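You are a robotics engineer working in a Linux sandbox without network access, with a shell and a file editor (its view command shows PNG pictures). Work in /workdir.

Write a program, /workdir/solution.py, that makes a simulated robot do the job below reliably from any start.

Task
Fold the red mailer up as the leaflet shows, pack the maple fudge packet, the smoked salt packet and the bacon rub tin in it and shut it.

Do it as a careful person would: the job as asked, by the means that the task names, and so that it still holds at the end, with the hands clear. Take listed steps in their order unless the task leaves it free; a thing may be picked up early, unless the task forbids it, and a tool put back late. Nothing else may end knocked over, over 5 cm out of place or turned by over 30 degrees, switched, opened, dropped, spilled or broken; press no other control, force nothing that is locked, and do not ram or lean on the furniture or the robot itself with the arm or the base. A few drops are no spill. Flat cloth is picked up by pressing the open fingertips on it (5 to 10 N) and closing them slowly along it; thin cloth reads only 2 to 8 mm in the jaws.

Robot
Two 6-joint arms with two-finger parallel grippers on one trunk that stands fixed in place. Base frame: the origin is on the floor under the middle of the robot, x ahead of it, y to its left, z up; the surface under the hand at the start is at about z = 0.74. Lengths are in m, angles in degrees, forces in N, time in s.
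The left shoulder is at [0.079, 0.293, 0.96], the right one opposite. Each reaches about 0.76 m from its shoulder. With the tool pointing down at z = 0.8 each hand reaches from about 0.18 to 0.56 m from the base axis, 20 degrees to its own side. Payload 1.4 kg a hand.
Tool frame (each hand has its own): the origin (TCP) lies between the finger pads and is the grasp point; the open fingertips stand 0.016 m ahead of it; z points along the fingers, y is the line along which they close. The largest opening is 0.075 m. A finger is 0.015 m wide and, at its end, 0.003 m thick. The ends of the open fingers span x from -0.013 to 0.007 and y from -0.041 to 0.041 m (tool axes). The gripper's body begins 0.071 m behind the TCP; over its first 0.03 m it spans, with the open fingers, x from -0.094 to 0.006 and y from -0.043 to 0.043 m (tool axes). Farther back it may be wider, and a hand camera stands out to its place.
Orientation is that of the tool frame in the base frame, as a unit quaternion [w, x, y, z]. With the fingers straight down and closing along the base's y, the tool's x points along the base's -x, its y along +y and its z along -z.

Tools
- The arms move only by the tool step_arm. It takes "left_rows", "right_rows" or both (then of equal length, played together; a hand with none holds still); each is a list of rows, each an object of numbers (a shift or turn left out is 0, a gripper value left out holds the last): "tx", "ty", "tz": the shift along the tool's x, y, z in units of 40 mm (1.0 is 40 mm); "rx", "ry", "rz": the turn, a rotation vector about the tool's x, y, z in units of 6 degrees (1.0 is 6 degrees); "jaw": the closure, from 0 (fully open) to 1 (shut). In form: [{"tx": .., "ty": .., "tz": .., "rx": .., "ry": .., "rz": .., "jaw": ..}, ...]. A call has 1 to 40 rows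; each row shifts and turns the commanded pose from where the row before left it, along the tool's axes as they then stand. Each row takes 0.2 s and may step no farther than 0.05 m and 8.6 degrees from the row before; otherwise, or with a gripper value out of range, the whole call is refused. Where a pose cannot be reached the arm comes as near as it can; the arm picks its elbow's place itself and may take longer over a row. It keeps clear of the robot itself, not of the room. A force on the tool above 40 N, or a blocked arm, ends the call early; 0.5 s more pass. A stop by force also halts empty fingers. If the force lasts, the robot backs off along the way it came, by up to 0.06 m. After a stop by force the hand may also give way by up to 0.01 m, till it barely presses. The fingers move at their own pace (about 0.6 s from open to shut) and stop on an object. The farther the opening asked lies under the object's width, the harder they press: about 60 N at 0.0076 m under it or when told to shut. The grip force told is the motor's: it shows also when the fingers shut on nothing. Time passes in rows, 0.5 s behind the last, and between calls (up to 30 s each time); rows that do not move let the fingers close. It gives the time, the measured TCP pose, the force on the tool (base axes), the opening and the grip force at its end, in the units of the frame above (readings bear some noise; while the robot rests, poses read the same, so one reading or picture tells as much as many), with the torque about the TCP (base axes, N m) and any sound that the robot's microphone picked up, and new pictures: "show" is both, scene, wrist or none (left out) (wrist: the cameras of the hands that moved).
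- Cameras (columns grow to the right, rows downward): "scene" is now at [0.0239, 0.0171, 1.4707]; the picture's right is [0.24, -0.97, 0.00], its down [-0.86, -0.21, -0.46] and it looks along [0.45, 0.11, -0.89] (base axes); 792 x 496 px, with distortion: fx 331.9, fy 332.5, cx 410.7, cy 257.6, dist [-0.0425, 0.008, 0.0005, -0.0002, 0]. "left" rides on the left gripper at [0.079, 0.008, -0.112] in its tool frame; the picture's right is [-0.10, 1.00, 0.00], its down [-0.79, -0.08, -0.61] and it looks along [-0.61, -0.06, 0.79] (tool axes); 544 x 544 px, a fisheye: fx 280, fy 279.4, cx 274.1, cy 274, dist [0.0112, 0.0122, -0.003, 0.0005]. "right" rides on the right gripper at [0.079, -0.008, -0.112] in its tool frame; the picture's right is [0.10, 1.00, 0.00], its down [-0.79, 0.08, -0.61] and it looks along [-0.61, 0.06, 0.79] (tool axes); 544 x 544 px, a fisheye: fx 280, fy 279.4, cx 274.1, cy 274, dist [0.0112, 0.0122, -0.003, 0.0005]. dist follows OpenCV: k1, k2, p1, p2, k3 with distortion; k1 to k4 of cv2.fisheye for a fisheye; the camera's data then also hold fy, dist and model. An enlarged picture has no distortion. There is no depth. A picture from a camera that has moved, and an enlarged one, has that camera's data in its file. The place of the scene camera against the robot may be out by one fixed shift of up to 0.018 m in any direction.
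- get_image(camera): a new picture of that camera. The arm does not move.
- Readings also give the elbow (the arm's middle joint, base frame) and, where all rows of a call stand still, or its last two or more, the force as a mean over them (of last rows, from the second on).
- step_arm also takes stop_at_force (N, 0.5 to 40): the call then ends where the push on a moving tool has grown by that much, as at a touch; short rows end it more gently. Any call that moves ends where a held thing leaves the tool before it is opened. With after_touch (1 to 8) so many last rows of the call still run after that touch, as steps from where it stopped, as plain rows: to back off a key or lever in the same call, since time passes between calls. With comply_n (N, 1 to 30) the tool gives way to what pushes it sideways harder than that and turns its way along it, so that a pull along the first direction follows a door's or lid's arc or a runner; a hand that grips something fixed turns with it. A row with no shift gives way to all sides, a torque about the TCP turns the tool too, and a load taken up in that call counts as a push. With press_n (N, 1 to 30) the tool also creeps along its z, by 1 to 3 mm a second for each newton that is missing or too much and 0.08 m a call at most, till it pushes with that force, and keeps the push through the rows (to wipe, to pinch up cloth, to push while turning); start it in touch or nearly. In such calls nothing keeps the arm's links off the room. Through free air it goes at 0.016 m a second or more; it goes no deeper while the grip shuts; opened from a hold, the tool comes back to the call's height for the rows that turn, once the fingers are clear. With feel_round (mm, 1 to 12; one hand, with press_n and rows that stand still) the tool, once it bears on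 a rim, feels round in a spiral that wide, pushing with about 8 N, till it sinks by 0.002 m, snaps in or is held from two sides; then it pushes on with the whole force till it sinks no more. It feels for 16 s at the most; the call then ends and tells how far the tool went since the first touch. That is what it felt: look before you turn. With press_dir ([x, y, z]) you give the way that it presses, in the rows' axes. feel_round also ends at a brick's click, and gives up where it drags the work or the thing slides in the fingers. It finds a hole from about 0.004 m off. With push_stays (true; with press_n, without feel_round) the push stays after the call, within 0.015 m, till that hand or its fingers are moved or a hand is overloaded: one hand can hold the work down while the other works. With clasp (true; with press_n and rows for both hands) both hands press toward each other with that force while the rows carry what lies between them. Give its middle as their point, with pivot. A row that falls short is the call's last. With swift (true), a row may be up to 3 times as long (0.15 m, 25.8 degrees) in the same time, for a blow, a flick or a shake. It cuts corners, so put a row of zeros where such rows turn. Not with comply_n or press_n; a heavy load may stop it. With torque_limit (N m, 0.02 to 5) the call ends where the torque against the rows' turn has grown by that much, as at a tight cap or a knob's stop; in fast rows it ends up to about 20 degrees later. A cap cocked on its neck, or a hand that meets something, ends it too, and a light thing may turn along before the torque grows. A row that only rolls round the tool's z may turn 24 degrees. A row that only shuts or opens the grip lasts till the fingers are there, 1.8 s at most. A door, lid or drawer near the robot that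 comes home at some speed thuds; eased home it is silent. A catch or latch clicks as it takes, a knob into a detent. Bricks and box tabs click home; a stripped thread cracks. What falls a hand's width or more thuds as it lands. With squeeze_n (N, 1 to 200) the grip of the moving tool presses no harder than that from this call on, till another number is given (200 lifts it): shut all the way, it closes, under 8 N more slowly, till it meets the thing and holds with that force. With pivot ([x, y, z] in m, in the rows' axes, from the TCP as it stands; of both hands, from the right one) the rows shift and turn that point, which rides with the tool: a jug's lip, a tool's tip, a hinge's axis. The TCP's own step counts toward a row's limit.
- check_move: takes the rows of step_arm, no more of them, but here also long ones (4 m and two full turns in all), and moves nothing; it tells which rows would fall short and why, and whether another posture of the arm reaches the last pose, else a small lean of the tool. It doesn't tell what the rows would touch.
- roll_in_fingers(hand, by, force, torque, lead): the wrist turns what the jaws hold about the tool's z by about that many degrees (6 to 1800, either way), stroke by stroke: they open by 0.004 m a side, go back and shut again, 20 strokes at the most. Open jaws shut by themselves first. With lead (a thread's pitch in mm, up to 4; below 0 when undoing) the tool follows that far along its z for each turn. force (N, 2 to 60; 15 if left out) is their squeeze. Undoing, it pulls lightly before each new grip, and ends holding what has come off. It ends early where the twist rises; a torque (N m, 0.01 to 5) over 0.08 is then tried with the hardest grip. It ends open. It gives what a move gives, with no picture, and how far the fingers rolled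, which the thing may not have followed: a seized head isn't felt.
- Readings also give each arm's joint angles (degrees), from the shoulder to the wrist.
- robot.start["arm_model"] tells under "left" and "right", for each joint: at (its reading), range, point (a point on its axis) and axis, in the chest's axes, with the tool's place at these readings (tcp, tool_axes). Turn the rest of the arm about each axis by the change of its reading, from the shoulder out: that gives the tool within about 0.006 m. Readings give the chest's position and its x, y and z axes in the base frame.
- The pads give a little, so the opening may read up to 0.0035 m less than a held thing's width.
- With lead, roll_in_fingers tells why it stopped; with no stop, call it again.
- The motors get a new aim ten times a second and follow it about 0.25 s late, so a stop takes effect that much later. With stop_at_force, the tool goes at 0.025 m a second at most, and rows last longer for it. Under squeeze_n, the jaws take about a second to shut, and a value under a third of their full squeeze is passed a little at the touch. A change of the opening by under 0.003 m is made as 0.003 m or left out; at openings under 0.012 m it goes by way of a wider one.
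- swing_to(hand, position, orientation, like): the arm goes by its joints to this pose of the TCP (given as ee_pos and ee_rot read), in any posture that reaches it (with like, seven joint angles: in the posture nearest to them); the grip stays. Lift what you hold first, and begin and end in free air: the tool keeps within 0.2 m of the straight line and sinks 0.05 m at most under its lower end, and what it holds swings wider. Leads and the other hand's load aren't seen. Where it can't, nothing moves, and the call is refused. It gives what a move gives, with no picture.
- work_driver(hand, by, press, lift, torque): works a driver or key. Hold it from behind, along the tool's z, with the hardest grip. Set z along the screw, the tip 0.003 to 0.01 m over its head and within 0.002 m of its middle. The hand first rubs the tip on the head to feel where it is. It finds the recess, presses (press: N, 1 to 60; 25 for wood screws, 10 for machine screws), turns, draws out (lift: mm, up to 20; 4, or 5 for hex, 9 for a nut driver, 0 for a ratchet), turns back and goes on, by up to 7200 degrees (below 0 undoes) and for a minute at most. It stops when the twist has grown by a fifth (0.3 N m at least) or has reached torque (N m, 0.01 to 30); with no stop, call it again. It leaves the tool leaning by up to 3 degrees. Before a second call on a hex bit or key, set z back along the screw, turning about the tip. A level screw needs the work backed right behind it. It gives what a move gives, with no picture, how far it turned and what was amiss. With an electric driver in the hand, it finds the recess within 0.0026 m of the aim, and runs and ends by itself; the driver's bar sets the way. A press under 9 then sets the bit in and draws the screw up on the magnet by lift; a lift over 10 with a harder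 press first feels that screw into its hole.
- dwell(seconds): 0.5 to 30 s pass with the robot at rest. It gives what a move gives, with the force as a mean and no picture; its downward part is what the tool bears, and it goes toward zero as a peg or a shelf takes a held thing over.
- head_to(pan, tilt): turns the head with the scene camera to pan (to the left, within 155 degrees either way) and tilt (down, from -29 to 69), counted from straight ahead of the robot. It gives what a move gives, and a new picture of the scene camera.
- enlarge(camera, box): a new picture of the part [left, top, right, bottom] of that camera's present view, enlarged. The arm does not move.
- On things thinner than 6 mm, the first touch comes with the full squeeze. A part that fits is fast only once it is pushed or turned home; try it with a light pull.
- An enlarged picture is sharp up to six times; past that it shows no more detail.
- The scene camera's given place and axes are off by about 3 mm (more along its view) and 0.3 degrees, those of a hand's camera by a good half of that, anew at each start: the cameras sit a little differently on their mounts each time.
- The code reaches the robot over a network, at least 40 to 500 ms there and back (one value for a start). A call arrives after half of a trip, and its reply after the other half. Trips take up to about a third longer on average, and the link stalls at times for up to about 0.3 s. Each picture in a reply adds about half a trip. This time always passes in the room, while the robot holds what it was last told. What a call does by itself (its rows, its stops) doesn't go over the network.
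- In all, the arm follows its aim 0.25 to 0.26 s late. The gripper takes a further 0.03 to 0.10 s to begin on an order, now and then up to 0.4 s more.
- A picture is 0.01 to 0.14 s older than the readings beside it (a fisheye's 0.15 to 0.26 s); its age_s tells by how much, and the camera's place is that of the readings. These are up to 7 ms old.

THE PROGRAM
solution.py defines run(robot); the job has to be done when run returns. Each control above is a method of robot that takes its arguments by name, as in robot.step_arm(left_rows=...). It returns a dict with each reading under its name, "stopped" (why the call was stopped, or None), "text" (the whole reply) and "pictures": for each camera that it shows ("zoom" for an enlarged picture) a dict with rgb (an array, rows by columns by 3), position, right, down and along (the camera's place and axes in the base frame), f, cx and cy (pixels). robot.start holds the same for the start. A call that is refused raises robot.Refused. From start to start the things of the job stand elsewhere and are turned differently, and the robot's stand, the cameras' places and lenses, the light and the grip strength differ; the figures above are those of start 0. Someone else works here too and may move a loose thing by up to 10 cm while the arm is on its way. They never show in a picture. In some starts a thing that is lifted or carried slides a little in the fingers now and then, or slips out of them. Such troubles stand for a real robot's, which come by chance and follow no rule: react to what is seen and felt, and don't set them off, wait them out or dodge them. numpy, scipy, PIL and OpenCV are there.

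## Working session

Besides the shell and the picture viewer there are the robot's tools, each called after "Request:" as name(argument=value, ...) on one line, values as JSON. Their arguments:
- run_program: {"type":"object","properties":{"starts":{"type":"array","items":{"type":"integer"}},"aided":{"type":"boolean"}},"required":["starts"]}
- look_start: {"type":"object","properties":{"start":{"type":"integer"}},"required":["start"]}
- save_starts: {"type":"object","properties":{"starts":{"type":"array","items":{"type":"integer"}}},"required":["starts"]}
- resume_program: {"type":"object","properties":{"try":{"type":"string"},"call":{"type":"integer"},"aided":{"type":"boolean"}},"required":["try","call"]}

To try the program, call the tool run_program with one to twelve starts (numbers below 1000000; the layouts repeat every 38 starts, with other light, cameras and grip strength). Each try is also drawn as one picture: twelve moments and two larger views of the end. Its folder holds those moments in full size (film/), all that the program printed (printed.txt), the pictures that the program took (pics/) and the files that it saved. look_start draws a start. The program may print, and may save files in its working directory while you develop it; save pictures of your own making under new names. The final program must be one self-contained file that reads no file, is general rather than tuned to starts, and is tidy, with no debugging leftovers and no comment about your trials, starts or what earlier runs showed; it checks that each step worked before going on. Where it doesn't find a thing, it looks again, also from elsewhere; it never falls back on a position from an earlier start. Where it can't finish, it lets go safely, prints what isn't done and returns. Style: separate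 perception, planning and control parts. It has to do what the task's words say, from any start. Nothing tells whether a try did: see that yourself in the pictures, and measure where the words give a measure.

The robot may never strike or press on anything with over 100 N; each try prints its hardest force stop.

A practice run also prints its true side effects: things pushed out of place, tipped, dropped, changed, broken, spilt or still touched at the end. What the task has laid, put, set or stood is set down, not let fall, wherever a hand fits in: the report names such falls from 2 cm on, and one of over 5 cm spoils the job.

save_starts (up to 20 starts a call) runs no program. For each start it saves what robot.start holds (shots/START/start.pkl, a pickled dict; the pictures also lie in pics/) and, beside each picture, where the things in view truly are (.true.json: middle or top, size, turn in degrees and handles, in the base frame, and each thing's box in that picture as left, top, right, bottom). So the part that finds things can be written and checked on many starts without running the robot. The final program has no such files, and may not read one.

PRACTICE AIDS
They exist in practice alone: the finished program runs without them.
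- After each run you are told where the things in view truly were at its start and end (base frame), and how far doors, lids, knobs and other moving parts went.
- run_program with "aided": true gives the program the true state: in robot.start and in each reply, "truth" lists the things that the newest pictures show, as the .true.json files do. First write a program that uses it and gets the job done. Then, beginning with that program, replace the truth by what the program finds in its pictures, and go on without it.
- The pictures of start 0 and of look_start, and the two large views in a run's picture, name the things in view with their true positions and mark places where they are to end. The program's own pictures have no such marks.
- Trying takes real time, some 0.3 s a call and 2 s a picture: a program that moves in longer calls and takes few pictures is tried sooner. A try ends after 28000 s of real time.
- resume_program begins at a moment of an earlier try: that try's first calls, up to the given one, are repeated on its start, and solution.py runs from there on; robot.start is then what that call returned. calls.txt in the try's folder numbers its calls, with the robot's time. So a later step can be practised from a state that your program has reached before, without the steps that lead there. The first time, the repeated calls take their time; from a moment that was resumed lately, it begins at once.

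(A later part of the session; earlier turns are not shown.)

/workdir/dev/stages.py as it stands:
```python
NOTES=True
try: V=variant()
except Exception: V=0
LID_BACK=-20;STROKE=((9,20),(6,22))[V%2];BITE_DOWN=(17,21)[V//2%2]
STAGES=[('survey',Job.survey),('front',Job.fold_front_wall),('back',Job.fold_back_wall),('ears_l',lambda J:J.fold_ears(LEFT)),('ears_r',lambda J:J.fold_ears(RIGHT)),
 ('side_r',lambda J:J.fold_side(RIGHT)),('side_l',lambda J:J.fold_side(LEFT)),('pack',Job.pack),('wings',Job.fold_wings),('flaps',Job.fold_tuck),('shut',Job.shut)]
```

```bash
cd /workdir/dev; wc -l src/*.py stages.py devtail.py; cat src/60_job.py
```

```text
   154 src/00_head.py
   170 src/10_model.py
   262 src/20_control.py
   359 src/30_vision.py
   269 src/35_sight.py
   234 src/40_paths.py
   189 src/45_room.py
   181 src/50_hands.py
   560 src/60_job.py
     6 stages.py
   126 devtail.py
  2510 total
# ==========================================================================================
# The job
# ==========================================================================================

class Job:
    """The steps of the job. Each is checked in a picture, and tried again till it has worked."""

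    MAIN_GRIP = FrontGrip(RIGHT, 32, 32, RIGHT, 24)
    HOLDING_GRIPS = {side: FrontGrip(side, side * 50, 32, side) for side in (LEFT, RIGHT)}

    def __init__(self, robot):
        self.robot, self.body = robot, Body(robot)
        self.sight = Sight(robot, self.body.arms)
        self.hands, self.tracker = Hands(self.body, self.sight), self.sight.tracker
        self.packed = set()

    def angle(self, crease):
        return self.tracker.angles[crease]

    def measured(self, crease, *others):
        self.sight.measure(crease, *others)
        return self.angle(crease)

    def achieve(self, aim, done, act, tries=4):
        """Act till `done` tells that the aim is reached."""
        for attempt in range(tries + 1):
            try:
                if done():
                    return
                if attempt < tries:
                    self.say(aim)  #dev
                    act()
            except Setback as setback:
                print(f"While trying to {aim}: {setback}")
                self.hands.back_off()
        raise Failure(f"could not {aim}")

    # ---------------------------------------------------------------- looking round

    def survey(self):
        for side in (LEFT, RIGHT):
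            self.body.travel(SIDE_NAME[side], [Hands.resting_way(side)])
        for pan in (0, 25, -25):
            self.robot.head_to(pan=pan, tilt=62)
            if self.sight.find_mailer(anywhere=True):
                return self.sight.map_table()
        raise Failure("the mailer was not found")

    def find_items(self, items):
        """Look for the items from the head, and for any that is missing from the hands."""
        hands, sight = self.hands, self.sight
        hands.stand_by(*(side for side in (LEFT, RIGHT) if side != hands.holder))
        picture = sight.picture("scene")
        missing = [item for item in items if not sight.find_item(item, picture)]
        for (x, y), side in itertools.product(((330, 380), (440, 200)), (LEFT, RIGHT)):
            if missing:
                hands.let_go()
                hands.travel(side, Way(Pose((x, -side * y, 220), turn(Z, -90) @ stance(side, 0, 15, -90)), width=OPEN), WORLD)
                picture = sight.picture(SIDE_NAME[side])
                missing = [item for item in missing if not sight.find_item(item, picture)]
                hands.stand_by(side)
        if missing:
            raise Setback(f"the {missing[0].name} was not found")

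    # ---------------------------------------------------------------- moving things about

    def move_aside(self, item, zone):
        """Put an item down outside the zone, where it is easy to take."""
        hands, here = self.hands, self.sight.items[item]
        hands.let_go()
        plan = parking(hands.room(item), self.sight, item, zone)
        if plan is None:
            shift = parking_spots(self.sight, item, zone, LEFT if here.p[1] > 0 else RIGHT)[0] - here.p
            return hands.drag(item, shift * 90 / max(norm(shift), 90))
        grasp, place = plan
        self.say(f"park {item.name} {here.p} {here.yaw:.0f} -> {place.p} {place.yaw:.0f}")  #dev
        hands.pick_up(item, grasp)
        hands.set_down(item, grasp, place, 40, 24)

    def clear(self, zone):
        """Take the items out of a zone."""
        distances, loose = BENCH.distances(BENCH.mask(zone)), [item for item in ITEMS if item not in self.packed]

        def in_the_way():
            places = self.sight.items
            return [item for item in loose if distances[BENCH.cells(places[item](item.outline))].min() < 14]

        def is_clear():
            self.find_items(loose)
            return not in_the_way()

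        self.achieve("clear the table", is_clear, lambda: self.move_aside(in_the_way()[0], zone), 9)

    def flat_place(self):
        return working_place(self.sight.table, -112, FLAT_ZONE)

    def box_place(self):
        return working_place(self.sight.table, -90, BOX_ZONE)

    def make_room(self, goal):
        """Clear the items off the mailer's way to a place."""
        zone = swept(self.tracker, route(self.sight.table, self.tracker.place, goal)) + list(map(self.box_place(), BOX_ZONE))
        self.clear(zone + list(map(self.flat_place(), FLAT_ZONE)) if self.angle("back wall") < 60 else zone)

    def shift_mailer(self, goal, last_grip):
        """Slide the mailer by its front wall to a place. It ends held with the last grip."""
        hands = self.hands
        for _ in range(6):
            self.make_room(goal)
            grip, places = farthest_carry(self.body.arms, route(self.sight.table, self.tracker.place, goal), last_grip)
            hands.pinch(grip)
            if norm(self.tracker.place.p - places[0].p) < 30:
                ways = [slack(grip.pinch(90), 6 * Z).seen_from(place) for place in places]
                self.tracker.expect_place(places[len(places) // 2], 40, 15)
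                hands.move(grip.side, ways + [grip.pinch(90).seen_from(places[-1])], WORLD, step=16, swing=4, rest=2)
                hands.check_pinch(grip.side, "front wall")
                self.tracker.expect_place(places[-1], 6, 3)
                self.say(f"carried {grip.side} {grip.x} {len(places)} to {places[-1].p} {places[-1].yaw:.0f}")  #dev
                if grip is last_grip and norm(places[-1].twist_to(goal)) < 1e-3:
                    return self.sight.measure()
            hands.let_go()
            self.sight.measure("front wall")
        raise Setback("the mailer could not be brought to its place")

    # ---------------------------------------------------------------- front and back wall

    def bite(self, grip):
        """Close the fingers across the low front wall and roll it up."""
        hands, side, first, roll = self.hands, grip.side, self.angle("front wall"), 28
        span, (down, forward) = 66 * cos(first), (21, 7) if first < 9 else (BITE_DOWN, 5)
        climb = grip.climb(first, roll, 14) if first > 5 else []
        try:
            hands.move(side, [slack(grip.bite(0), 6 * Z), grip.bite(0), grip.bite(0, OPEN, down, 0, -2),
                              grip.bite(0, OPEN, down, forward / 2, -2)], step=8, rest=2)
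            hands.move(side, [grip.bite(0, span + 2, down, forward, -1, span - 8)], rest=4, squeeze_n=18)
            hands.move(side, [grip.bite(angle, span, down, forward * (1 - angle / 40), min(5.5, 2 * angle))
                              for angle in (1, 2, 3.5, 6, 9, 13, 18, 23, roll)])
            if climb:
                hands.move(side, climb, rest=2, squeeze_n=200)
            self.body.wait(3)
            release = [slack(way, width=min(way.width + 30, OPEN)) for way in climb[::-2]]
            release += [grip.bite(angle, width=OPEN) for angle in (24, 12)]
        except Blocked:
            release = [Way(self.tracker.place.inverse() @ hands.arm(side).goal, width=OPEN)]
        hands.move(side, release + [grip.bite(2, width=OPEN)], step=20, rest=0, squeeze_n=200)
        self.tracker.expect_angle("front wall", float(np.interp(first, [0, 10, 21], [10, 25, 62])), 9)

    def raise_front_wall(self):
        """Work the flat front wall up with one hand, in bites that each take a deeper hold of it."""
        hands, arms, goal = self.hands, self.body.arms, self.flat_place()
        self.make_room(goal)
        grip, ease = biting_grip(arms, self.tracker.place, front_grips())
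        self.say(f"bite grip {grip.side} {grip.x} ease {ease:.0f}")  #dev
        shift = goal(BLANK_MIDDLE.p) - self.tracker.place(BLANK_MIDDLE.p)
        if ease < 9 and norm(shift) > 25:
            return hands.drag(None, 55 * unit(shift))
        side, origin = grip.side, self.tracker.place.p
        hands.come_to(side, slack(grip.bite(0), 90 * Z, OPEN))
        for _ in range(5):
            hands.move(side, [slack(grip.bite(0), (25 + self.angle("front wall") / 2) * Z, OPEN)], rest=2)
            self.sight.look(SIDE_NAME[side], "front wall")
            self.say(f"bite {self.angle('front wall'):.1f} {changes(self)}")  #dev
            if (self.angle("front wall") > 45 or norm(self.tracker.place.p - origin) > 45
                    or biting_grip(arms, self.tracker.place, [grip])[1] < min(4, ease - 3)):
                break
            self.bite(grip)
        hands.withdraw(side, 50 * Z)
        hands.stand_by(side)

    def crease_front_wall(self):
        """Bend the front wall well past upright, so that it stays up."""
        grip = self.MAIN_GRIP
        self.hands.move(RIGHT, [grip.pinch(angle, 6) for angle in steps(90, 146, 8)], rest=2)
        self.note("overbent")  #dev
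        self.body.wait(8)
        self.hands.move(RIGHT, [grip.pinch(angle, 3) for angle in (130, 115, 100, 90)], swing=7, rest=2)
        self.sight.measure()

    def start_back_wall(self):
        """Tip the bottom up by the front wall, while the other hand holds the back wall down."""
        hands, grip = self.hands, self.MAIN_GRIP
        self.shift_mailer(self.flat_place(), grip)
        self.crease_front_wall()
        hands.press(LEFT, (-66, 74), stance(LEFT, 30, 0, 0), 19)

        def tipped(angle, lift):
            way = grip.pinch(90 - angle / 6, -lift)
            return way.seen_from(Pose.hinged(PANELS["back wall"].hinge, -X, angle))

        hands.move(RIGHT, [tipped(angle, 3) for angle in steps(0, 34, 6)], rest=2)
        self.note("tipped")  #dev
        self.body.wait(6)
        hands.move(RIGHT, [tipped(angle, 0) for angle in (24, 12)], rest=0)
        hands.withdraw(LEFT, 50 * Z, 60 * Z - 50 * X)
        self.tracker.expect_angle("back wall", 9, 5)
        self.tracker.tipped = True
        hands.let_go()
        hands.stand_by(LEFT)

    def lift_back_wall(self):
        """Wedge a finger under the lid's wing and lift it, while the other hand holds the bottom."""
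        hands, last = self.hands, 86
        hands.press(LEFT, (-45, -4), stance(LEFT, 15, 15, 0), 18)
        self.sight.measure()

        def way(angle):
            R = stance(RIGHT, *between({13: (54, 0, -90), 30: (58, -5, -90), 60: (58, -20, -90)}, angle))
            return push("right lid wing", {"back wall": angle}, (118, 186), R, crease="back wall")

        floor = standing_on(vec(118, 188, 1), way(0).pose.R)
        hands.come_to(RIGHT, Way(floor.shifted(50 * X + 50 * Z), width=0))
        hands.move(RIGHT, [Way(floor.shifted(45 * X + 10 * Z)), Way(floor.shifted(35 * X + 2 * Z)), Way(floor, -2 * X)]
                   + [way(angle) for angle in steps(16, last, 7)], step=9, rest=2)
        self.note("lifted")  #dev
        self.body.wait(6)
        hands.move(RIGHT, [slack(way(angle)) for angle in steps(last, 42, 15)], step=16, rest=0)
        hands.withdraw(RIGHT, 50 * X, 80 * Z + 20 * X)
        hands.withdraw(LEFT, 80 * Z, 40 * Z - 80 * X)
        self.tracker.expect_angle("back wall", 42, 8)
        self.tracker.expect_angle("right lid wing", 10, 6)
        hands.stand_by(RIGHT, LEFT)

    def crease_back_wall(self):
        """Push the lid over till the back wall is well past upright, while the other hand holds a side."""
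        hands, last = self.hands, 156
        hands.press(LEFT, (-200, 10), stance(LEFT, 20, 15, -70), 22)

        def way(angle):
            x, y, *lean = between({70: (64, 250, 55, 0), 86: (45, 245, 45, -10), 100: (25, 206, 35, -15),
                                   118: (25, 172, 25, -15), 130: (25, 135, 20, -12), 140: (25, 108, 20, -10)}, angle)
            name = "tuck flap" if y > 229 else "lid" if y > 119 else "back wall"
            return push(name, {"back wall": angle}, (x, y), stance(RIGHT, *lean, -90), crease="back wall")

        first = self.angle("back wall")
        begin = slack(way(first), -14 * unit(way(first).force), 0)
        hands.travel(RIGHT, slack(begin, 50 * X + 10 * Z))
        hands.move(RIGHT, [begin] + [way(angle) for angle in steps(first, last, 4)], step=12, rest=2)
        self.note("pushed")  #dev
        self.body.wait(8)
        hands.move(RIGHT, [slack(way(angle)) for angle in steps(last, 78, 12)], step=18, rest=0)
        hands.withdraw(RIGHT, 50 * Z + 30 * X)
        hands.withdraw(LEFT, 90 * Z)
        for name, angle in (("back wall", 86), ("front wall", 75), ("lid", 5), ("left back ear", -12), ("right back ear", -12)):
            self.tracker.expect_angle(name, angle, 7)
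        hands.stand_by(RIGHT, LEFT)

    def fold_front_wall(self):
        self.achieve("raise the front wall", lambda: self.measured("front wall") > 42, self.raise_front_wall, 10)

    def fold_back_wall(self):
        def act():
            angle = self.angle("back wall")
            step = self.start_back_wall if angle < 5 else self.lift_back_wall if angle < 30 else self.crease_back_wall
            step()

        self.achieve("raise the back wall", lambda: self.measured("back wall", "front wall") > 74, act, 8)

    # ---------------------------------------------------------------- ears and sides

    def hold_for(self, side, down=10):
        """Have the mailer at its place, with the other hand holding it while this side is worked on."""
        grip, goal = self.HOLDING_GRIPS[-side], self.box_place()
        if self.hands.grip != grip:
            self.hands.let_go()
            self.sight.measure("front wall")
            twist = self.tracker.place.twist_to(goal)
            if norm(twist[:3]) > 22 or np.degrees(norm(twist[3:])) > 6:
                self.shift_mailer(goal, grip)
            else:
                self.make_room(goal)
        self.hands.pinch(grip, down)

    def swing_ear(self, side, wall):
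        hands, name = self.hands, part(side, f"{wall} ear")
        self.hold_for(side)
        flat = wall == "back" and self.angle(name) < 40
        stances, last = EAR_STANCES["back, flat" if flat else wall], 102 if flat else 156

        def way(angle):
            return ear_way(side, wall, stances, self.tracker.angles, angle)

        def clear_of_ear(angle):
            return slack(way(angle), -12 * unit(way(angle).force), 0)

        aside, first = side * 45 * X if wall == "back" else side * 15 * X + 50 * Z, self.angle(name)
        hands.come_to(side, slack(clear_of_ear(first), aside + 30 * Z))
        hands.move(side, [slack(clear_of_ear(first), aside), clear_of_ear(first)]
                   + [way(angle) for angle in steps(first, last, 10)], step=10, rest=2)
        self.body.wait(3)
        rest = 0.58 * last
        hands.move(side, [slack(way(angle)) for angle in steps(last, rest - 15, 20)], step=16, rest=0)
        hands.withdraw(side, side * 45 * X + 10 * Z, side * 15 * X + 50 * Z)
        self.tracker.expect_angle(name, rest, 8)
        self.tracker.expect_angle("back wall", self.angle("back wall"), 5)

    def fold_ears(self, side):
        for wall in ("back", "front"):
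            name = part(side, f"{wall} ear")
            self.achieve(f"turn the {name} in", lambda: self.measured(name) > 80, lambda: self.swing_ear(side, wall), 5)
        self.hands.stand_by(side)

    def straighten_lid(self, side):
        """Pinch the lid with its wing, right the back wall and lean the lid back."""
        hands = self.hands
        self.hold_for(side)
        stages = {0: (self.angle("back wall"), self.angle("lid")), 1: (97, LID_BACK)}

        def angles(share):
            return dict(zip(("back wall", "lid"), between(stages, share)))

        hands.come_to(side, lid_pinch(side, "lid", angles(0), 60, 110))
        hands.move(side, [lid_pinch(side, "lid", angles(0))], step=16)
        hands.move(side, [lid_pinch(side, "lid", angles(0), 0)], rest=3)
        hands.check_pinch(side, "lid")
        self.note("lid pinched")  #dev
        hands.move(side, [bending_way(side, "lid", angles(share), -share) for share in steps(0, 1, 0.2)], rest=2)
        self.note("lid bent")  #dev
        self.body.wait(3)
        hands.move(side, [bending_way(side, "lid", angles(0.8), -0.4), lid_pinch(side, "lid", angles(0.55)),
                          lid_pinch(side, "lid", angles(0.55), 50)], rest=1)
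        hands.move(side, [lid_pinch(side, "lid", angles(0.55), back=110)], step=20, rest=0)
        for name, angle in (("back wall", 88), ("lid", -7), (part(side, "lid wing"), 3)):
            self.tracker.expect_angle(name, angle, 4)
        hands.stand_by(side)

    def lid_clears(self, side):
        """Whether the back wall is upright, and the lid's wing out of the way of this side's walls."""
        wing = part(side, "lid wing")
        self.sight.measure("back wall", "lid", wing)
        corners = fold(self.tracker.angles)[wing](PANELS[wing].outline)
        return self.angle("back wall") > 84 and corners[np.abs(corners[:, 0]) > 120, 1].min() > 56

    def side_angles(self, side):
        """The angle of a side's outer wall, and how far its inner wall is rolled against that."""
        return self.angle(part(side, "outer wall")), self.angle(part(side, "wall top")) + self.angle(part(side, "inner wall"))

    def expect_side(self, side, outer, roll, spread):
        for name, angle in (("outer wall", outer), ("wall top", roll / 2), ("inner wall", roll / 2)):
            self.tracker.expect_angle(part(side, name), angle, spread)

    def raise_outer_wall(self, side):
        """Tip the mailer so that a finger gets under the side's far end, and lift that upright."""
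        hands, grip = self.hands, self.HOLDING_GRIPS[-side]
        floor = Way(standing_on(vec(side * 216, -8, 1.5), outer_wall_way(side, 0).pose.R), width=0)
        hands.come_to(side, slack(floor, side * 45 * X + 45 * Z))
        hands.move(-side, [grip.pinch(86).seen_from(Pose.hinged(-side * 230 * X, -side * Y, 5))], rest=2)
        hands.move(side, [slack(floor, side * 42 * X + 10 * Z), slack(floor, side * 28 * X), floor], step=9)
        hands.move(-side, [grip.pinch(86), grip.pinch(86, 15)], step=8)
        self.note("wedged")  #dev
        hands.move(side, [outer_wall_way(side, angle) for angle in steps(14, 90, 8)], rest=2)
        self.note("outer up")  #dev

    def roll_side(self, side):
        """Raise a side, from flat or from where it has sprung back to, and roll it over the ears."""
        hands, (outer, roll) = self.hands, self.side_angles(side)
        self.hold_for(side)
        if roll < 40:
            self.raise_outer_wall(side)
            roll = 0
        else:
            first = roll_way(side, outer, min(roll, 130))
            hands.come_to(side, slack(first, 70 * Z + side * 20 * X))
            hands.move(side, [slack(first, -12 * unit(first.force))]
                       + [roll_way(side, angle, min(roll, 100)) for angle in steps(outer, 90, 8)], step=9)
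        self.expect_side(side, 50, 100, 20)
        hands.move(side, [roll_way(side, 90, angle) for angle in steps(min(roll, 100), 100, 10)], step=9)
        self.note("half rolled")  #dev
        hands.check_lag(side, 26)
        hands.move(side, [roll_way(side, 90, angle) for angle in (115, 130, 145, 160, 175)], step=7, rest=2)
        self.note("rolled")  #dev

    def squeeze_wall(self, side):
        """Squeeze a rolled wall flat, and stroke it downward so that the tabs catch in their slots."""
        hands = self.hands
        hands.move(side, [squeezing_way(side, 0)], rest=8, squeeze_n=40)
        self.note(f"pinched {hands.arm(side).width:.1f}")  #dev
        if not 6.5 < hands.arm(side).width < 12:
            raise Setback("the wall is not rolled round the ears")
        hands.move(side, [squeezing_way(side, 0)], rest=3, squeeze_n=STROKE[0])
        hands.move(side, [squeezing_way(side, 0, STROKE[1])], rest=3)
        self.note(f"stroked {hands.arm(side).width:.1f} z{hands.arm(side).pose.p[2]:.0f}")  #dev
        hands.move(side, [squeezing_way(side, 18, STROKE[1])], rest=1)
        hands.move(side, [squeezing_way(side, 44)], rest=1, squeeze_n=200)
        hands.withdraw(side, 85 * Z - 35 * Y)
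        self.expect_side(side, 90, 180, 6)
        for wall in ("front", "back"):
            self.tracker.expect_angle(part(side, f"{wall} ear"), 90, 2)

    def seat_tabs(self, side, heard):
        """Press on the top of a rolled wall till the count of clicks is reached."""
        hands = self.hands
        hands.let_go()
        hands.come_to(side, slack(seating_way(side, 0, 0), 45 * Z))
        for y in (0, -24, 24):
            touch = seating_way(side, y, 0)
            hands.move(side, [slack(touch, 10 * Z), touch, seating_way(side, y, 22)], step=10, rest=3)
            self.note(f"pressed {y} {self.body.clicks - heard}")  #dev
            hands.move(side, [touch, slack(touch, 12 * Z)], rest=0)
            if self.body.clicks >= heard:
                break
        hands.withdraw(side, 40 * Z)

    def fold_side(self, side):
        hands, heard = self.hands, self.body.clicks + 2
        self.achieve("straighten the lid", lambda: self.lid_clears(side), lambda: self.straighten_lid(side), 3)

        def is_rolled():
            hands.stand_by(side)
            self.sight.measure(part(side, "outer wall"), part(side, "inner wall"))
            outer, roll = self.side_angles(side)
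            return outer > 80 and roll > 160

        def act():
            if is_rolled():
                hands.let_go()
                hands.come_to(side, slack(squeezing_way(side, 44), 85 * Z - 35 * Y))
                hands.move(side, [squeezing_way(side, 44)], rest=2)
            else:
                self.roll_side(side)
            self.squeeze_wall(side)
            if self.body.clicks >= heard or is_rolled():
                self.seat_tabs(side, heard)
            hands.stand_by(side)

        self.achieve(f"fold the {SIDE_NAME[side]} side", lambda: self.body.clicks >= heard, act, 6)
        self.expect_side(side, 90, 180, 2)

    # ---------------------------------------------------------------- packing

    def lies_in_mailer(self, item):
        """Whether an item lies inside, clear of where the lid's wings and the tuck flap come down."""
        x, y, _ = self.tracker.place.inverse()(self.sight.items[item](item.outline)).T
        return np.abs(x).max() < 90 and y.min() > -53 and y.max() < 66

    def put_in(self, item):
        hands, box = self.hands, self.tracker.place
        here, room, spot = self.sight.items[item], hands.room(item), SLOTS[item]
        eases = {grasp: min(room.grasp_ease(grasp, here), hands.arm(grasp.side).ease(
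            [grasp.way().seen_from(box @ packing_place(item, grasp, spot))])) for grasp in packing_grasps(item)}
        grasp = max(eases, key=eases.get)
        if eases[grasp] < 3:
            return self.move_aside(item, [box(rectangle(-170, 170, -130, 130))])
        hands.pick_up(item, grasp)
        place = packing_place(item, grasp, spot)
        hands.travel(grasp.side, slack(grasp.way().seen_from(place), 84 * Z), held=item)
        self.sight.look(SIDE_NAME[grasp.side])
        hands.set_down(item, grasp, self.tracker.place @ place, 84, 8)
        hands.stand_by(grasp.side)

    def pack(self):
        def is_in(item):
            self.sight.measure()
            if not (item in self.sight.items and self.lies_in_mailer(item)
                    and self.sight.check_item(item, self.sight.mailer_picture())):
                self.find_items([item])
            self.item_note(item)  #dev
            return self.lies_in_mailer(item)

        for item in SLOTS:
            self.achieve(f"pack the {item.name}", lambda: is_in(item), lambda: self.put_in(item), 7)
            self.packed.add(item)

    # ---------------------------------------------------------------- the lid

    def swing_wing(self, side):
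        hands, name, last = self.hands, part(side, "lid wing"), 160
        self.hold_for(side, 15)

        def way(angle):
            return wing_way(side, self.tracker.angles, angle)

        def clear_of_wing(angle):
            return slack(way(angle), -14 * unit(way(angle).force), 0)

        first = self.angle(name)
        hands.come_to(side, slack(clear_of_wing(first), side * 45 * X))
        middle = max(first + 10, 70)
        hands.move(side, [clear_of_wing(first)] + [way(angle) for angle in steps(first, middle, 10)], step=10, rest=2)
        self.note(f"{name} half")  #dev
        hands.check_lag(side, 30)
        hands.move(side, [way(angle) for angle in steps(middle, last, 10)], step=10, rest=2)
        self.note(f"{name} pushed from {first:.0f}")  #dev
        self.body.wait(4)
        rest = 0.6 * last
        hands.move(side, [slack(way(angle)) for angle in steps(last, rest - 15, 20)], step=16, rest=0)
        hands.withdraw(side, side * 45 * X + 20 * Z)
        self.tracker.expect_angle(name, rest, 8)
        self.tracker.expect_angle("lid", self.angle("lid"), 4)
        hands.stand_by(side)

    def bend_tuck(self, side):
        hands, name, last = self.hands, "tuck flap", 84
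        hands.hold_down(-side)
        first = self.angle("lid"), self.angle(name)
        stages = {0: first, 1: (min(first[0], -6), last), 2: (min(first[0], -3), 0.55 * last)}

        def angles(at):
            return {**self.tracker.angles, **dict(zip(("lid", name), between(stages, at)))}

        hands.come_to(side, lid_pinch(side, name, angles(0), 50, 70))
        hands.move(side, [lid_pinch(side, name, angles(0), 50, back) for back in (35, 0)], rest=2)
        hands.move(side, [lid_pinch(side, name, angles(0), 0)], rest=3)
        hands.check_pinch(side, name)
        self.note("tuck pinched")  #dev
        hands.move(side, [bending_way(side, name, angles(at), min(1, 3 * at)) for at in steps(0, 1, 0.1)], rest=2)
        self.note("tuck bent")  #dev
        self.body.wait(5)
        hands.move(side, [bending_way(side, name, angles(at), 2 - at) for at in steps(1, 2, 0.34)]
                   + [lid_pinch(side, name, angles(2), 30)], rest=1)
        hands.move(side, [lid_pinch(side, name, angles(2), back=60)], step=16, rest=0)
        self.tracker.expect_angle("lid", stages[2][0], 6)
        self.tracker.expect_angle(name, stages[2][1], 8)
        hands.stand_by(side)

    def shut_lid(self, side):
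        hands = self.hands
        hands.hold_down(-side)
        lid, rest = self.angle("lid"), self.angle("tuck flap")

        def way(lid, tuck):
            return closing_way(side, self.tracker.angles, lid, tuck, rest)

        behind = vec(0, cos(lid + rest), sin(lid + rest))
        hands.come_to(side, slack(way(lid, rest), 15 * behind + 12 * Z + side * 110 * X))
        hands.move(side, [slack(way(lid, rest), 12 * behind), way(lid, rest)], step=10, rest=0)
        stages = [(12, 54), (22, 75), (35, 96), (46, 112), (50, 116), (58, 118), (67, 114)]
        stages = dict(enumerate([(lid, rest)] + [stage for stage in stages if stage[0] > min(lid, 40) and stage[1] > rest]))
        lead = np.zeros(3)
        for k in range(len(stages) - 1):
            ways = [way(*between(stages, at)) for at in np.linspace(k, k + 1, 5)[1:]]
            hands.move(side, [Way(way.pose.shifted(lead), way.force, way.width) for way in ways], step=8, rest=3)
            self.note(f"closing {stages[k + 1]} lead {lead} lag {hands.lag(side) - lead}")  #dev
            lead = np.clip(lead + 0.8 * (hands.lag(side) - lead), -20, 20) * (Y + Z)
        hands.move(side, [lid_way(side, self.tracker.angles, 68)], step=5, rest=2)
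        self.note("released")  #dev
        hands.move(side, [lid_way(side, self.tracker.angles, angle, 1.5) for angle in steps(68, 90, 5)]
                   + [lid_way(side, self.tracker.angles, 90, 2.5)], step=8, rest=2)
        self.body.wait(8)
        for name in ("lid", "tuck flap"):
            self.tracker.expect_angle(name, 90, 3)
        hands.withdraw(side, 60 * Z)
        hands.stand_by(side)
        hands.let_go()

    def fold_wings(self):
        for side in (LEFT, RIGHT):
            name = part(side, "lid wing")
            self.achieve(f"turn the {name} in", lambda: self.measured(name) > 88, lambda: self.swing_wing(side))

    def fold_tuck(self):
        def is_bent():
            self.sight.measure("lid", "tuck flap")
            return self.angle("tuck flap") > 28

        self.achieve("bend the tuck flap", is_bent, lambda: self.bend_tuck(RIGHT))

    def shut(self):
        self.achieve("shut the lid", lambda: self.measured("lid", "tuck flap") > 84, lambda: self.shut_lid(RIGHT), 3)
```

```bash
cd /workdir/dev; cat src/50_hands.py; cat stages.py; cat st_a.py
```

```text
# ==========================================================================================
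# Control: what the hands can do
# ==========================================================================================

class Hands:
    """Moves the hands, by default in the mailer's frame, and holds the mailer with one of them."""

    def __init__(self, body, sight):
        self.body, self.sight, self.tracker = body, sight, sight.tracker
        self.holder, self.grip = None, None

    def arm(self, side):
        return self.body.arms[SIDE_NAME[side]]

    def room(self, held=None):
        return Room(self.sight, self.body.arms, held)

    def move(self, side, ways, frame=None, **pace):
        frame = frame or self.tracker.place
        self.body.move(SIDE_NAME[side], [way.seen_from(frame) for way in ways], **pace)

    def lag(self, side):
        """How far a hand stays behind the end of its last way, in the mailer's frame."""
        arm = self.arm(side)
        return self.tracker.place.R.T @ (arm.goal.p - arm.pose.p)

    def check_lag(self, side, most):
        if norm(self.lag(side)) > most:
            raise Setback("the card does not give way as it should")

    def travel(self, side, way, frame=None, held=None):
        """Take a hand through free air to a way."""
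        way = way.seen_from(frame or self.tracker.place)
        self.body.travel(SIDE_NAME[side], self.room(held).journey(self.arm(side), way))

    def come_to(self, side, way):
        """Take a hand to a way in free air, and there correct its place by its own camera."""
        for _ in range(3):
            before = self.tracker.place
            self.travel(side, way)
            self.sight.look(SIDE_NAME[side])
            if norm(self.tracker.place.p - before.p) < 30:
                return

    @staticmethod
    def resting_way(side):
        """Where a hand leaves the view of the table free, in the world's frame."""
        return Way(Pose((290, -side * 400, 210), turn(Z, -90) @ stance(side, 10, 0, -60)))

    def stand_by(self, *sides):
        for side in sides:
            if norm(self.arm(side).goal.p - self.resting_way(side).pose.p) > 40:
                self.travel(side, self.resting_way(side), WORLD)

    def withdraw(self, side, *shifts, width=None, frame=None):
        """Ease off and leave along these shifts."""
        here = Way((frame or self.tracker.place).inverse() @ self.arm(side).goal)
        ways = [slack(here, width=width)] + [slack(here, shift) for shift in np.cumsum(shifts, 0)]
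        self.move(side, ways, frame, step=18, rest=0)

    def back_off(self):
        """After a mishap, open both hands and draw them out along their fingers."""
        for side in sorted((LEFT, RIGHT), key=lambda side: side == self.holder):
            arm = self.arm(side)
            try:
                if norm(arm.goal.p - self.resting_way(side).pose.p) > 40:
                    width = min(arm.width + 30, OPEN) if arm.width > 1 else None
                    self.withdraw(side, -35 * arm.goal.R[:, 2], 45 * unit(Z - arm.goal.R[:, 2]), width=width, frame=WORLD)
                    self.stand_by(side)
            except Blocked:
                continue
        self.holder = self.grip = None

    def press(self, side, spot, R, force):
        """Hold the flat card down with the fingertips."""
        touch = Way(standing_on(vec(*spot, CARD), R), width=0)
        self.come_to(side, slack(touch, 75 * Z))
        self.move(side, [slack(touch, 8 * Z), touch, Way(touch.pose, -force * Z)], step=10)
        self.tracker.tipped = False

    def drag(self, item, shift):
        """Slide an item, or without one the flat mailer, with a fingertip on its top. The shift is in the world's frame."""
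        def top():
            return self.sight.items[item](Item.HEIGHT * Z) if item else self.tracker.place(BLANK_MIDDLE(CARD * Z))

        point = top()
        tip, ease = easiest(self.body.arms, fingertips(),
                            lambda tip: [tip.way(at) for at in (point, point + 45 * Z, point + shift)])
        if ease < -5:
            raise Setback("no hand reaches that far")
        side, force = tip.side, 2.5 * unit(shift) - 5 * Z
        self.stand_by(-side)
        self.travel(side, tip.way(point + 60 * Z), WORLD)
        if item:
            self.look_at(item, side)
        else:
            self.sight.look(SIDE_NAME[side])
        point = top()
        self.move(side, [tip.way(point + 8 * Z), tip.way(point), tip.way(point, -5 * Z), tip.way(point, force),
                         tip.way(point + shift, force), tip.way(point + shift, -5 * Z)], WORLD, step=8)
        self.withdraw(side, 50 * Z, frame=WORLD)
        self.stand_by(side)

    def check_pinch(self, side, name):
        if not 1 < self.arm(side).width < 7:
            raise Setback(f"the {name} is not between the fingers")

    def pinch(self, grip, down=0.0):
        """Hold the mailer by its front wall."""
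        side = grip.side
        if self.grip != grip:
            self.let_go()
            self.stand_by(-side)
            slant = -31 * cos(min(self.tracker.angles["front wall"], 90)) * Y
            self.come_to(side, slack(grip.pinch(90, height=95), slant, 72))
            self.holder, self.grip = side, grip
            self.move(side, [slack(grip.pinch(90, height=height), slant) for height in (70, grip.height)], rest=2)
            self.move(side, [grip.pinch(90, width=0)], rest=3, squeeze_n=200)
            self.check_pinch(side, "front wall")
            self.tracker.expect_angle("front wall", 89, 2)
        if down:
            self.move(side, [grip.pinch(88, down)], rest=2)

    def hold_down(self, side):
        """Hold the mailer with the fingertips on the top of a rolled wall."""
        if self.holder != side or self.grip or norm(self.lag(side)) > 15:
            self.let_go()
            hold = wall_top_way(side)
            self.come_to(side, slack(hold, 35 * Z + side * 30 * X))
            self.holder = side
            self.move(side, [slack(hold, 12 * Z + side * 5 * X), slack(hold), hold], step=8, rest=2)

    def let_go(self):
        """Take the hand that holds the mailer off it, and aside."""
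        side = self.holder
        if self.grip:
            self.move(side, [self.grip.pinch(90), self.grip.pinch(90, width=50)], rest=1)
        if side:
            self.withdraw(side, (75 if self.grip else 50) * Z)
            self.holder = self.grip = None
            self.stand_by(side)

    def look_at(self, item, side):
        """Correct an item's place by the camera of a hand that is above it."""
        picture = self.sight.picture(SIDE_NAME[side])
        if not (self.sight.check_item(item, picture) or self.sight.find_item(item, picture)):
            raise Setback(f"the {item.name} is not where it was")

    def pick_up(self, item, grasp):
        """Take an item off the table, after a look at it from right above."""
        sight, side = self.sight, grasp.side
        for _ in range(3):
            before = sight.items[item]
            self.travel(side, grasp.way(55, OPEN), before)
            self.look_at(item, side)
            place = sight.items[item] = item.nearest_alike(sight.items[item], before)
            if norm(place.p - before.p) < 20 and abs(wrap(place.yaw - before.yaw)) < 15:
                break
            if self.room(item).grasp_ease(grasp, place) < -2:
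                raise Setback(f"the {item.name} has been moved")
        self.move(side, [grasp.way(height, min(item.width + 28, OPEN)) for height in (35, 0)], place, step=10, rest=2)
        self.move(side, [grasp.way(0, 0)], place, rest=5, squeeze_n=15)
        self.check_hold(side, item)
        self.move(side, [grasp.way(40)], place, step=10)
        self.check_hold(side, item)

    def check_hold(self, side, item):
        if abs(self.arm(side).width + 1.5 - item.width) > 4.5:
            raise Setback(f"the {item.name} is not in the fingers")

    def set_down(self, item, grasp, place, height, play):
        """Carry the item to above a place, let it down there, and open the fingers by some play."""
        side, touch = grasp.side, grasp.way().seen_from(place)
        self.travel(side, slack(touch, height * Z), WORLD, item)
        self.check_hold(side, item)
        self.move(side, [slack(touch, 8 * Z), Way(touch.pose, -2 * Z)], WORLD, step=10, rest=2)
        self.move(side, [Way(touch.pose, width=self.arm(side).width + play)], WORLD, rest=2, squeeze_n=200)
        self.sight.items[item] = Pose((*place.p[:2], 0), turn(Z, place.yaw))
        self.withdraw(side, 30 * unit(Z - touch.pose.R[:, 2]), (height - 25) * Z, frame=WORLD)


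NOTES=True
try: V=variant()
except Exception: V=0
LID_BACK=-20;STROKE=((9,20),(6,22))[V%2];BITE_DOWN=(17,21)[V//2%2]
STAGES=[('survey',Job.survey),('front',Job.fold_front_wall),('back',Job.fold_back_wall),('ears_l',lambda J:J.fold_ears(LEFT)),('ears_r',lambda J:J.fold_ears(RIGHT)),
 ('side_r',lambda J:J.fold_side(RIGHT)),('side_l',lambda J:J.fold_side(LEFT)),('pack',Job.pack),('wings',Job.fold_wings),('flaps',Job.fold_tuck),('shut',Job.shut)]
exec(open('/workdir/dev/stages.py').read())
AT=262
def show(J,tag,side=RIGHT):
    J.sight.mailer_picture();T=true_angles(J);r=J.robot.last;h=SIDE_NAME[side]
    print(f"{tag}: w{r[h+'_width']*1000:.2f} g{r[h+'_grip_force']} F{r[h+'_contact_force']} z{J.hands.arm(side).pose.p[2]:.1f} lag{J.hands.lag(side)}",[T.get(part(side,n)) for n in('outer wall','wall top','inner wall')],J.body.clicks)
def exp(J):
    H=J.hands;s=RIGHT;show(J,'start')
    for n in (6,9,12,15,18,22,26):
        H.move(s,[squeezing_way(s,0)],rest=8,squeeze_n=n);show(J,f'sq {n}')
        if J.body.clicks: return
    for n in (12,6,2):
        H.move(s,[squeezing_way(s,0)],rest=6,squeeze_n=n);show(J,f'sq {n}')
        if J.body.clicks: return
    for w in (7,8.6,9.5):
        H.move(s,[squeezing_way(s,w)],rest=8,squeeze_n=200);show(J,f'w {w}')
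        if J.body.clicks: return
STAGES=[('ears_r',None),('exp',exp)]
```

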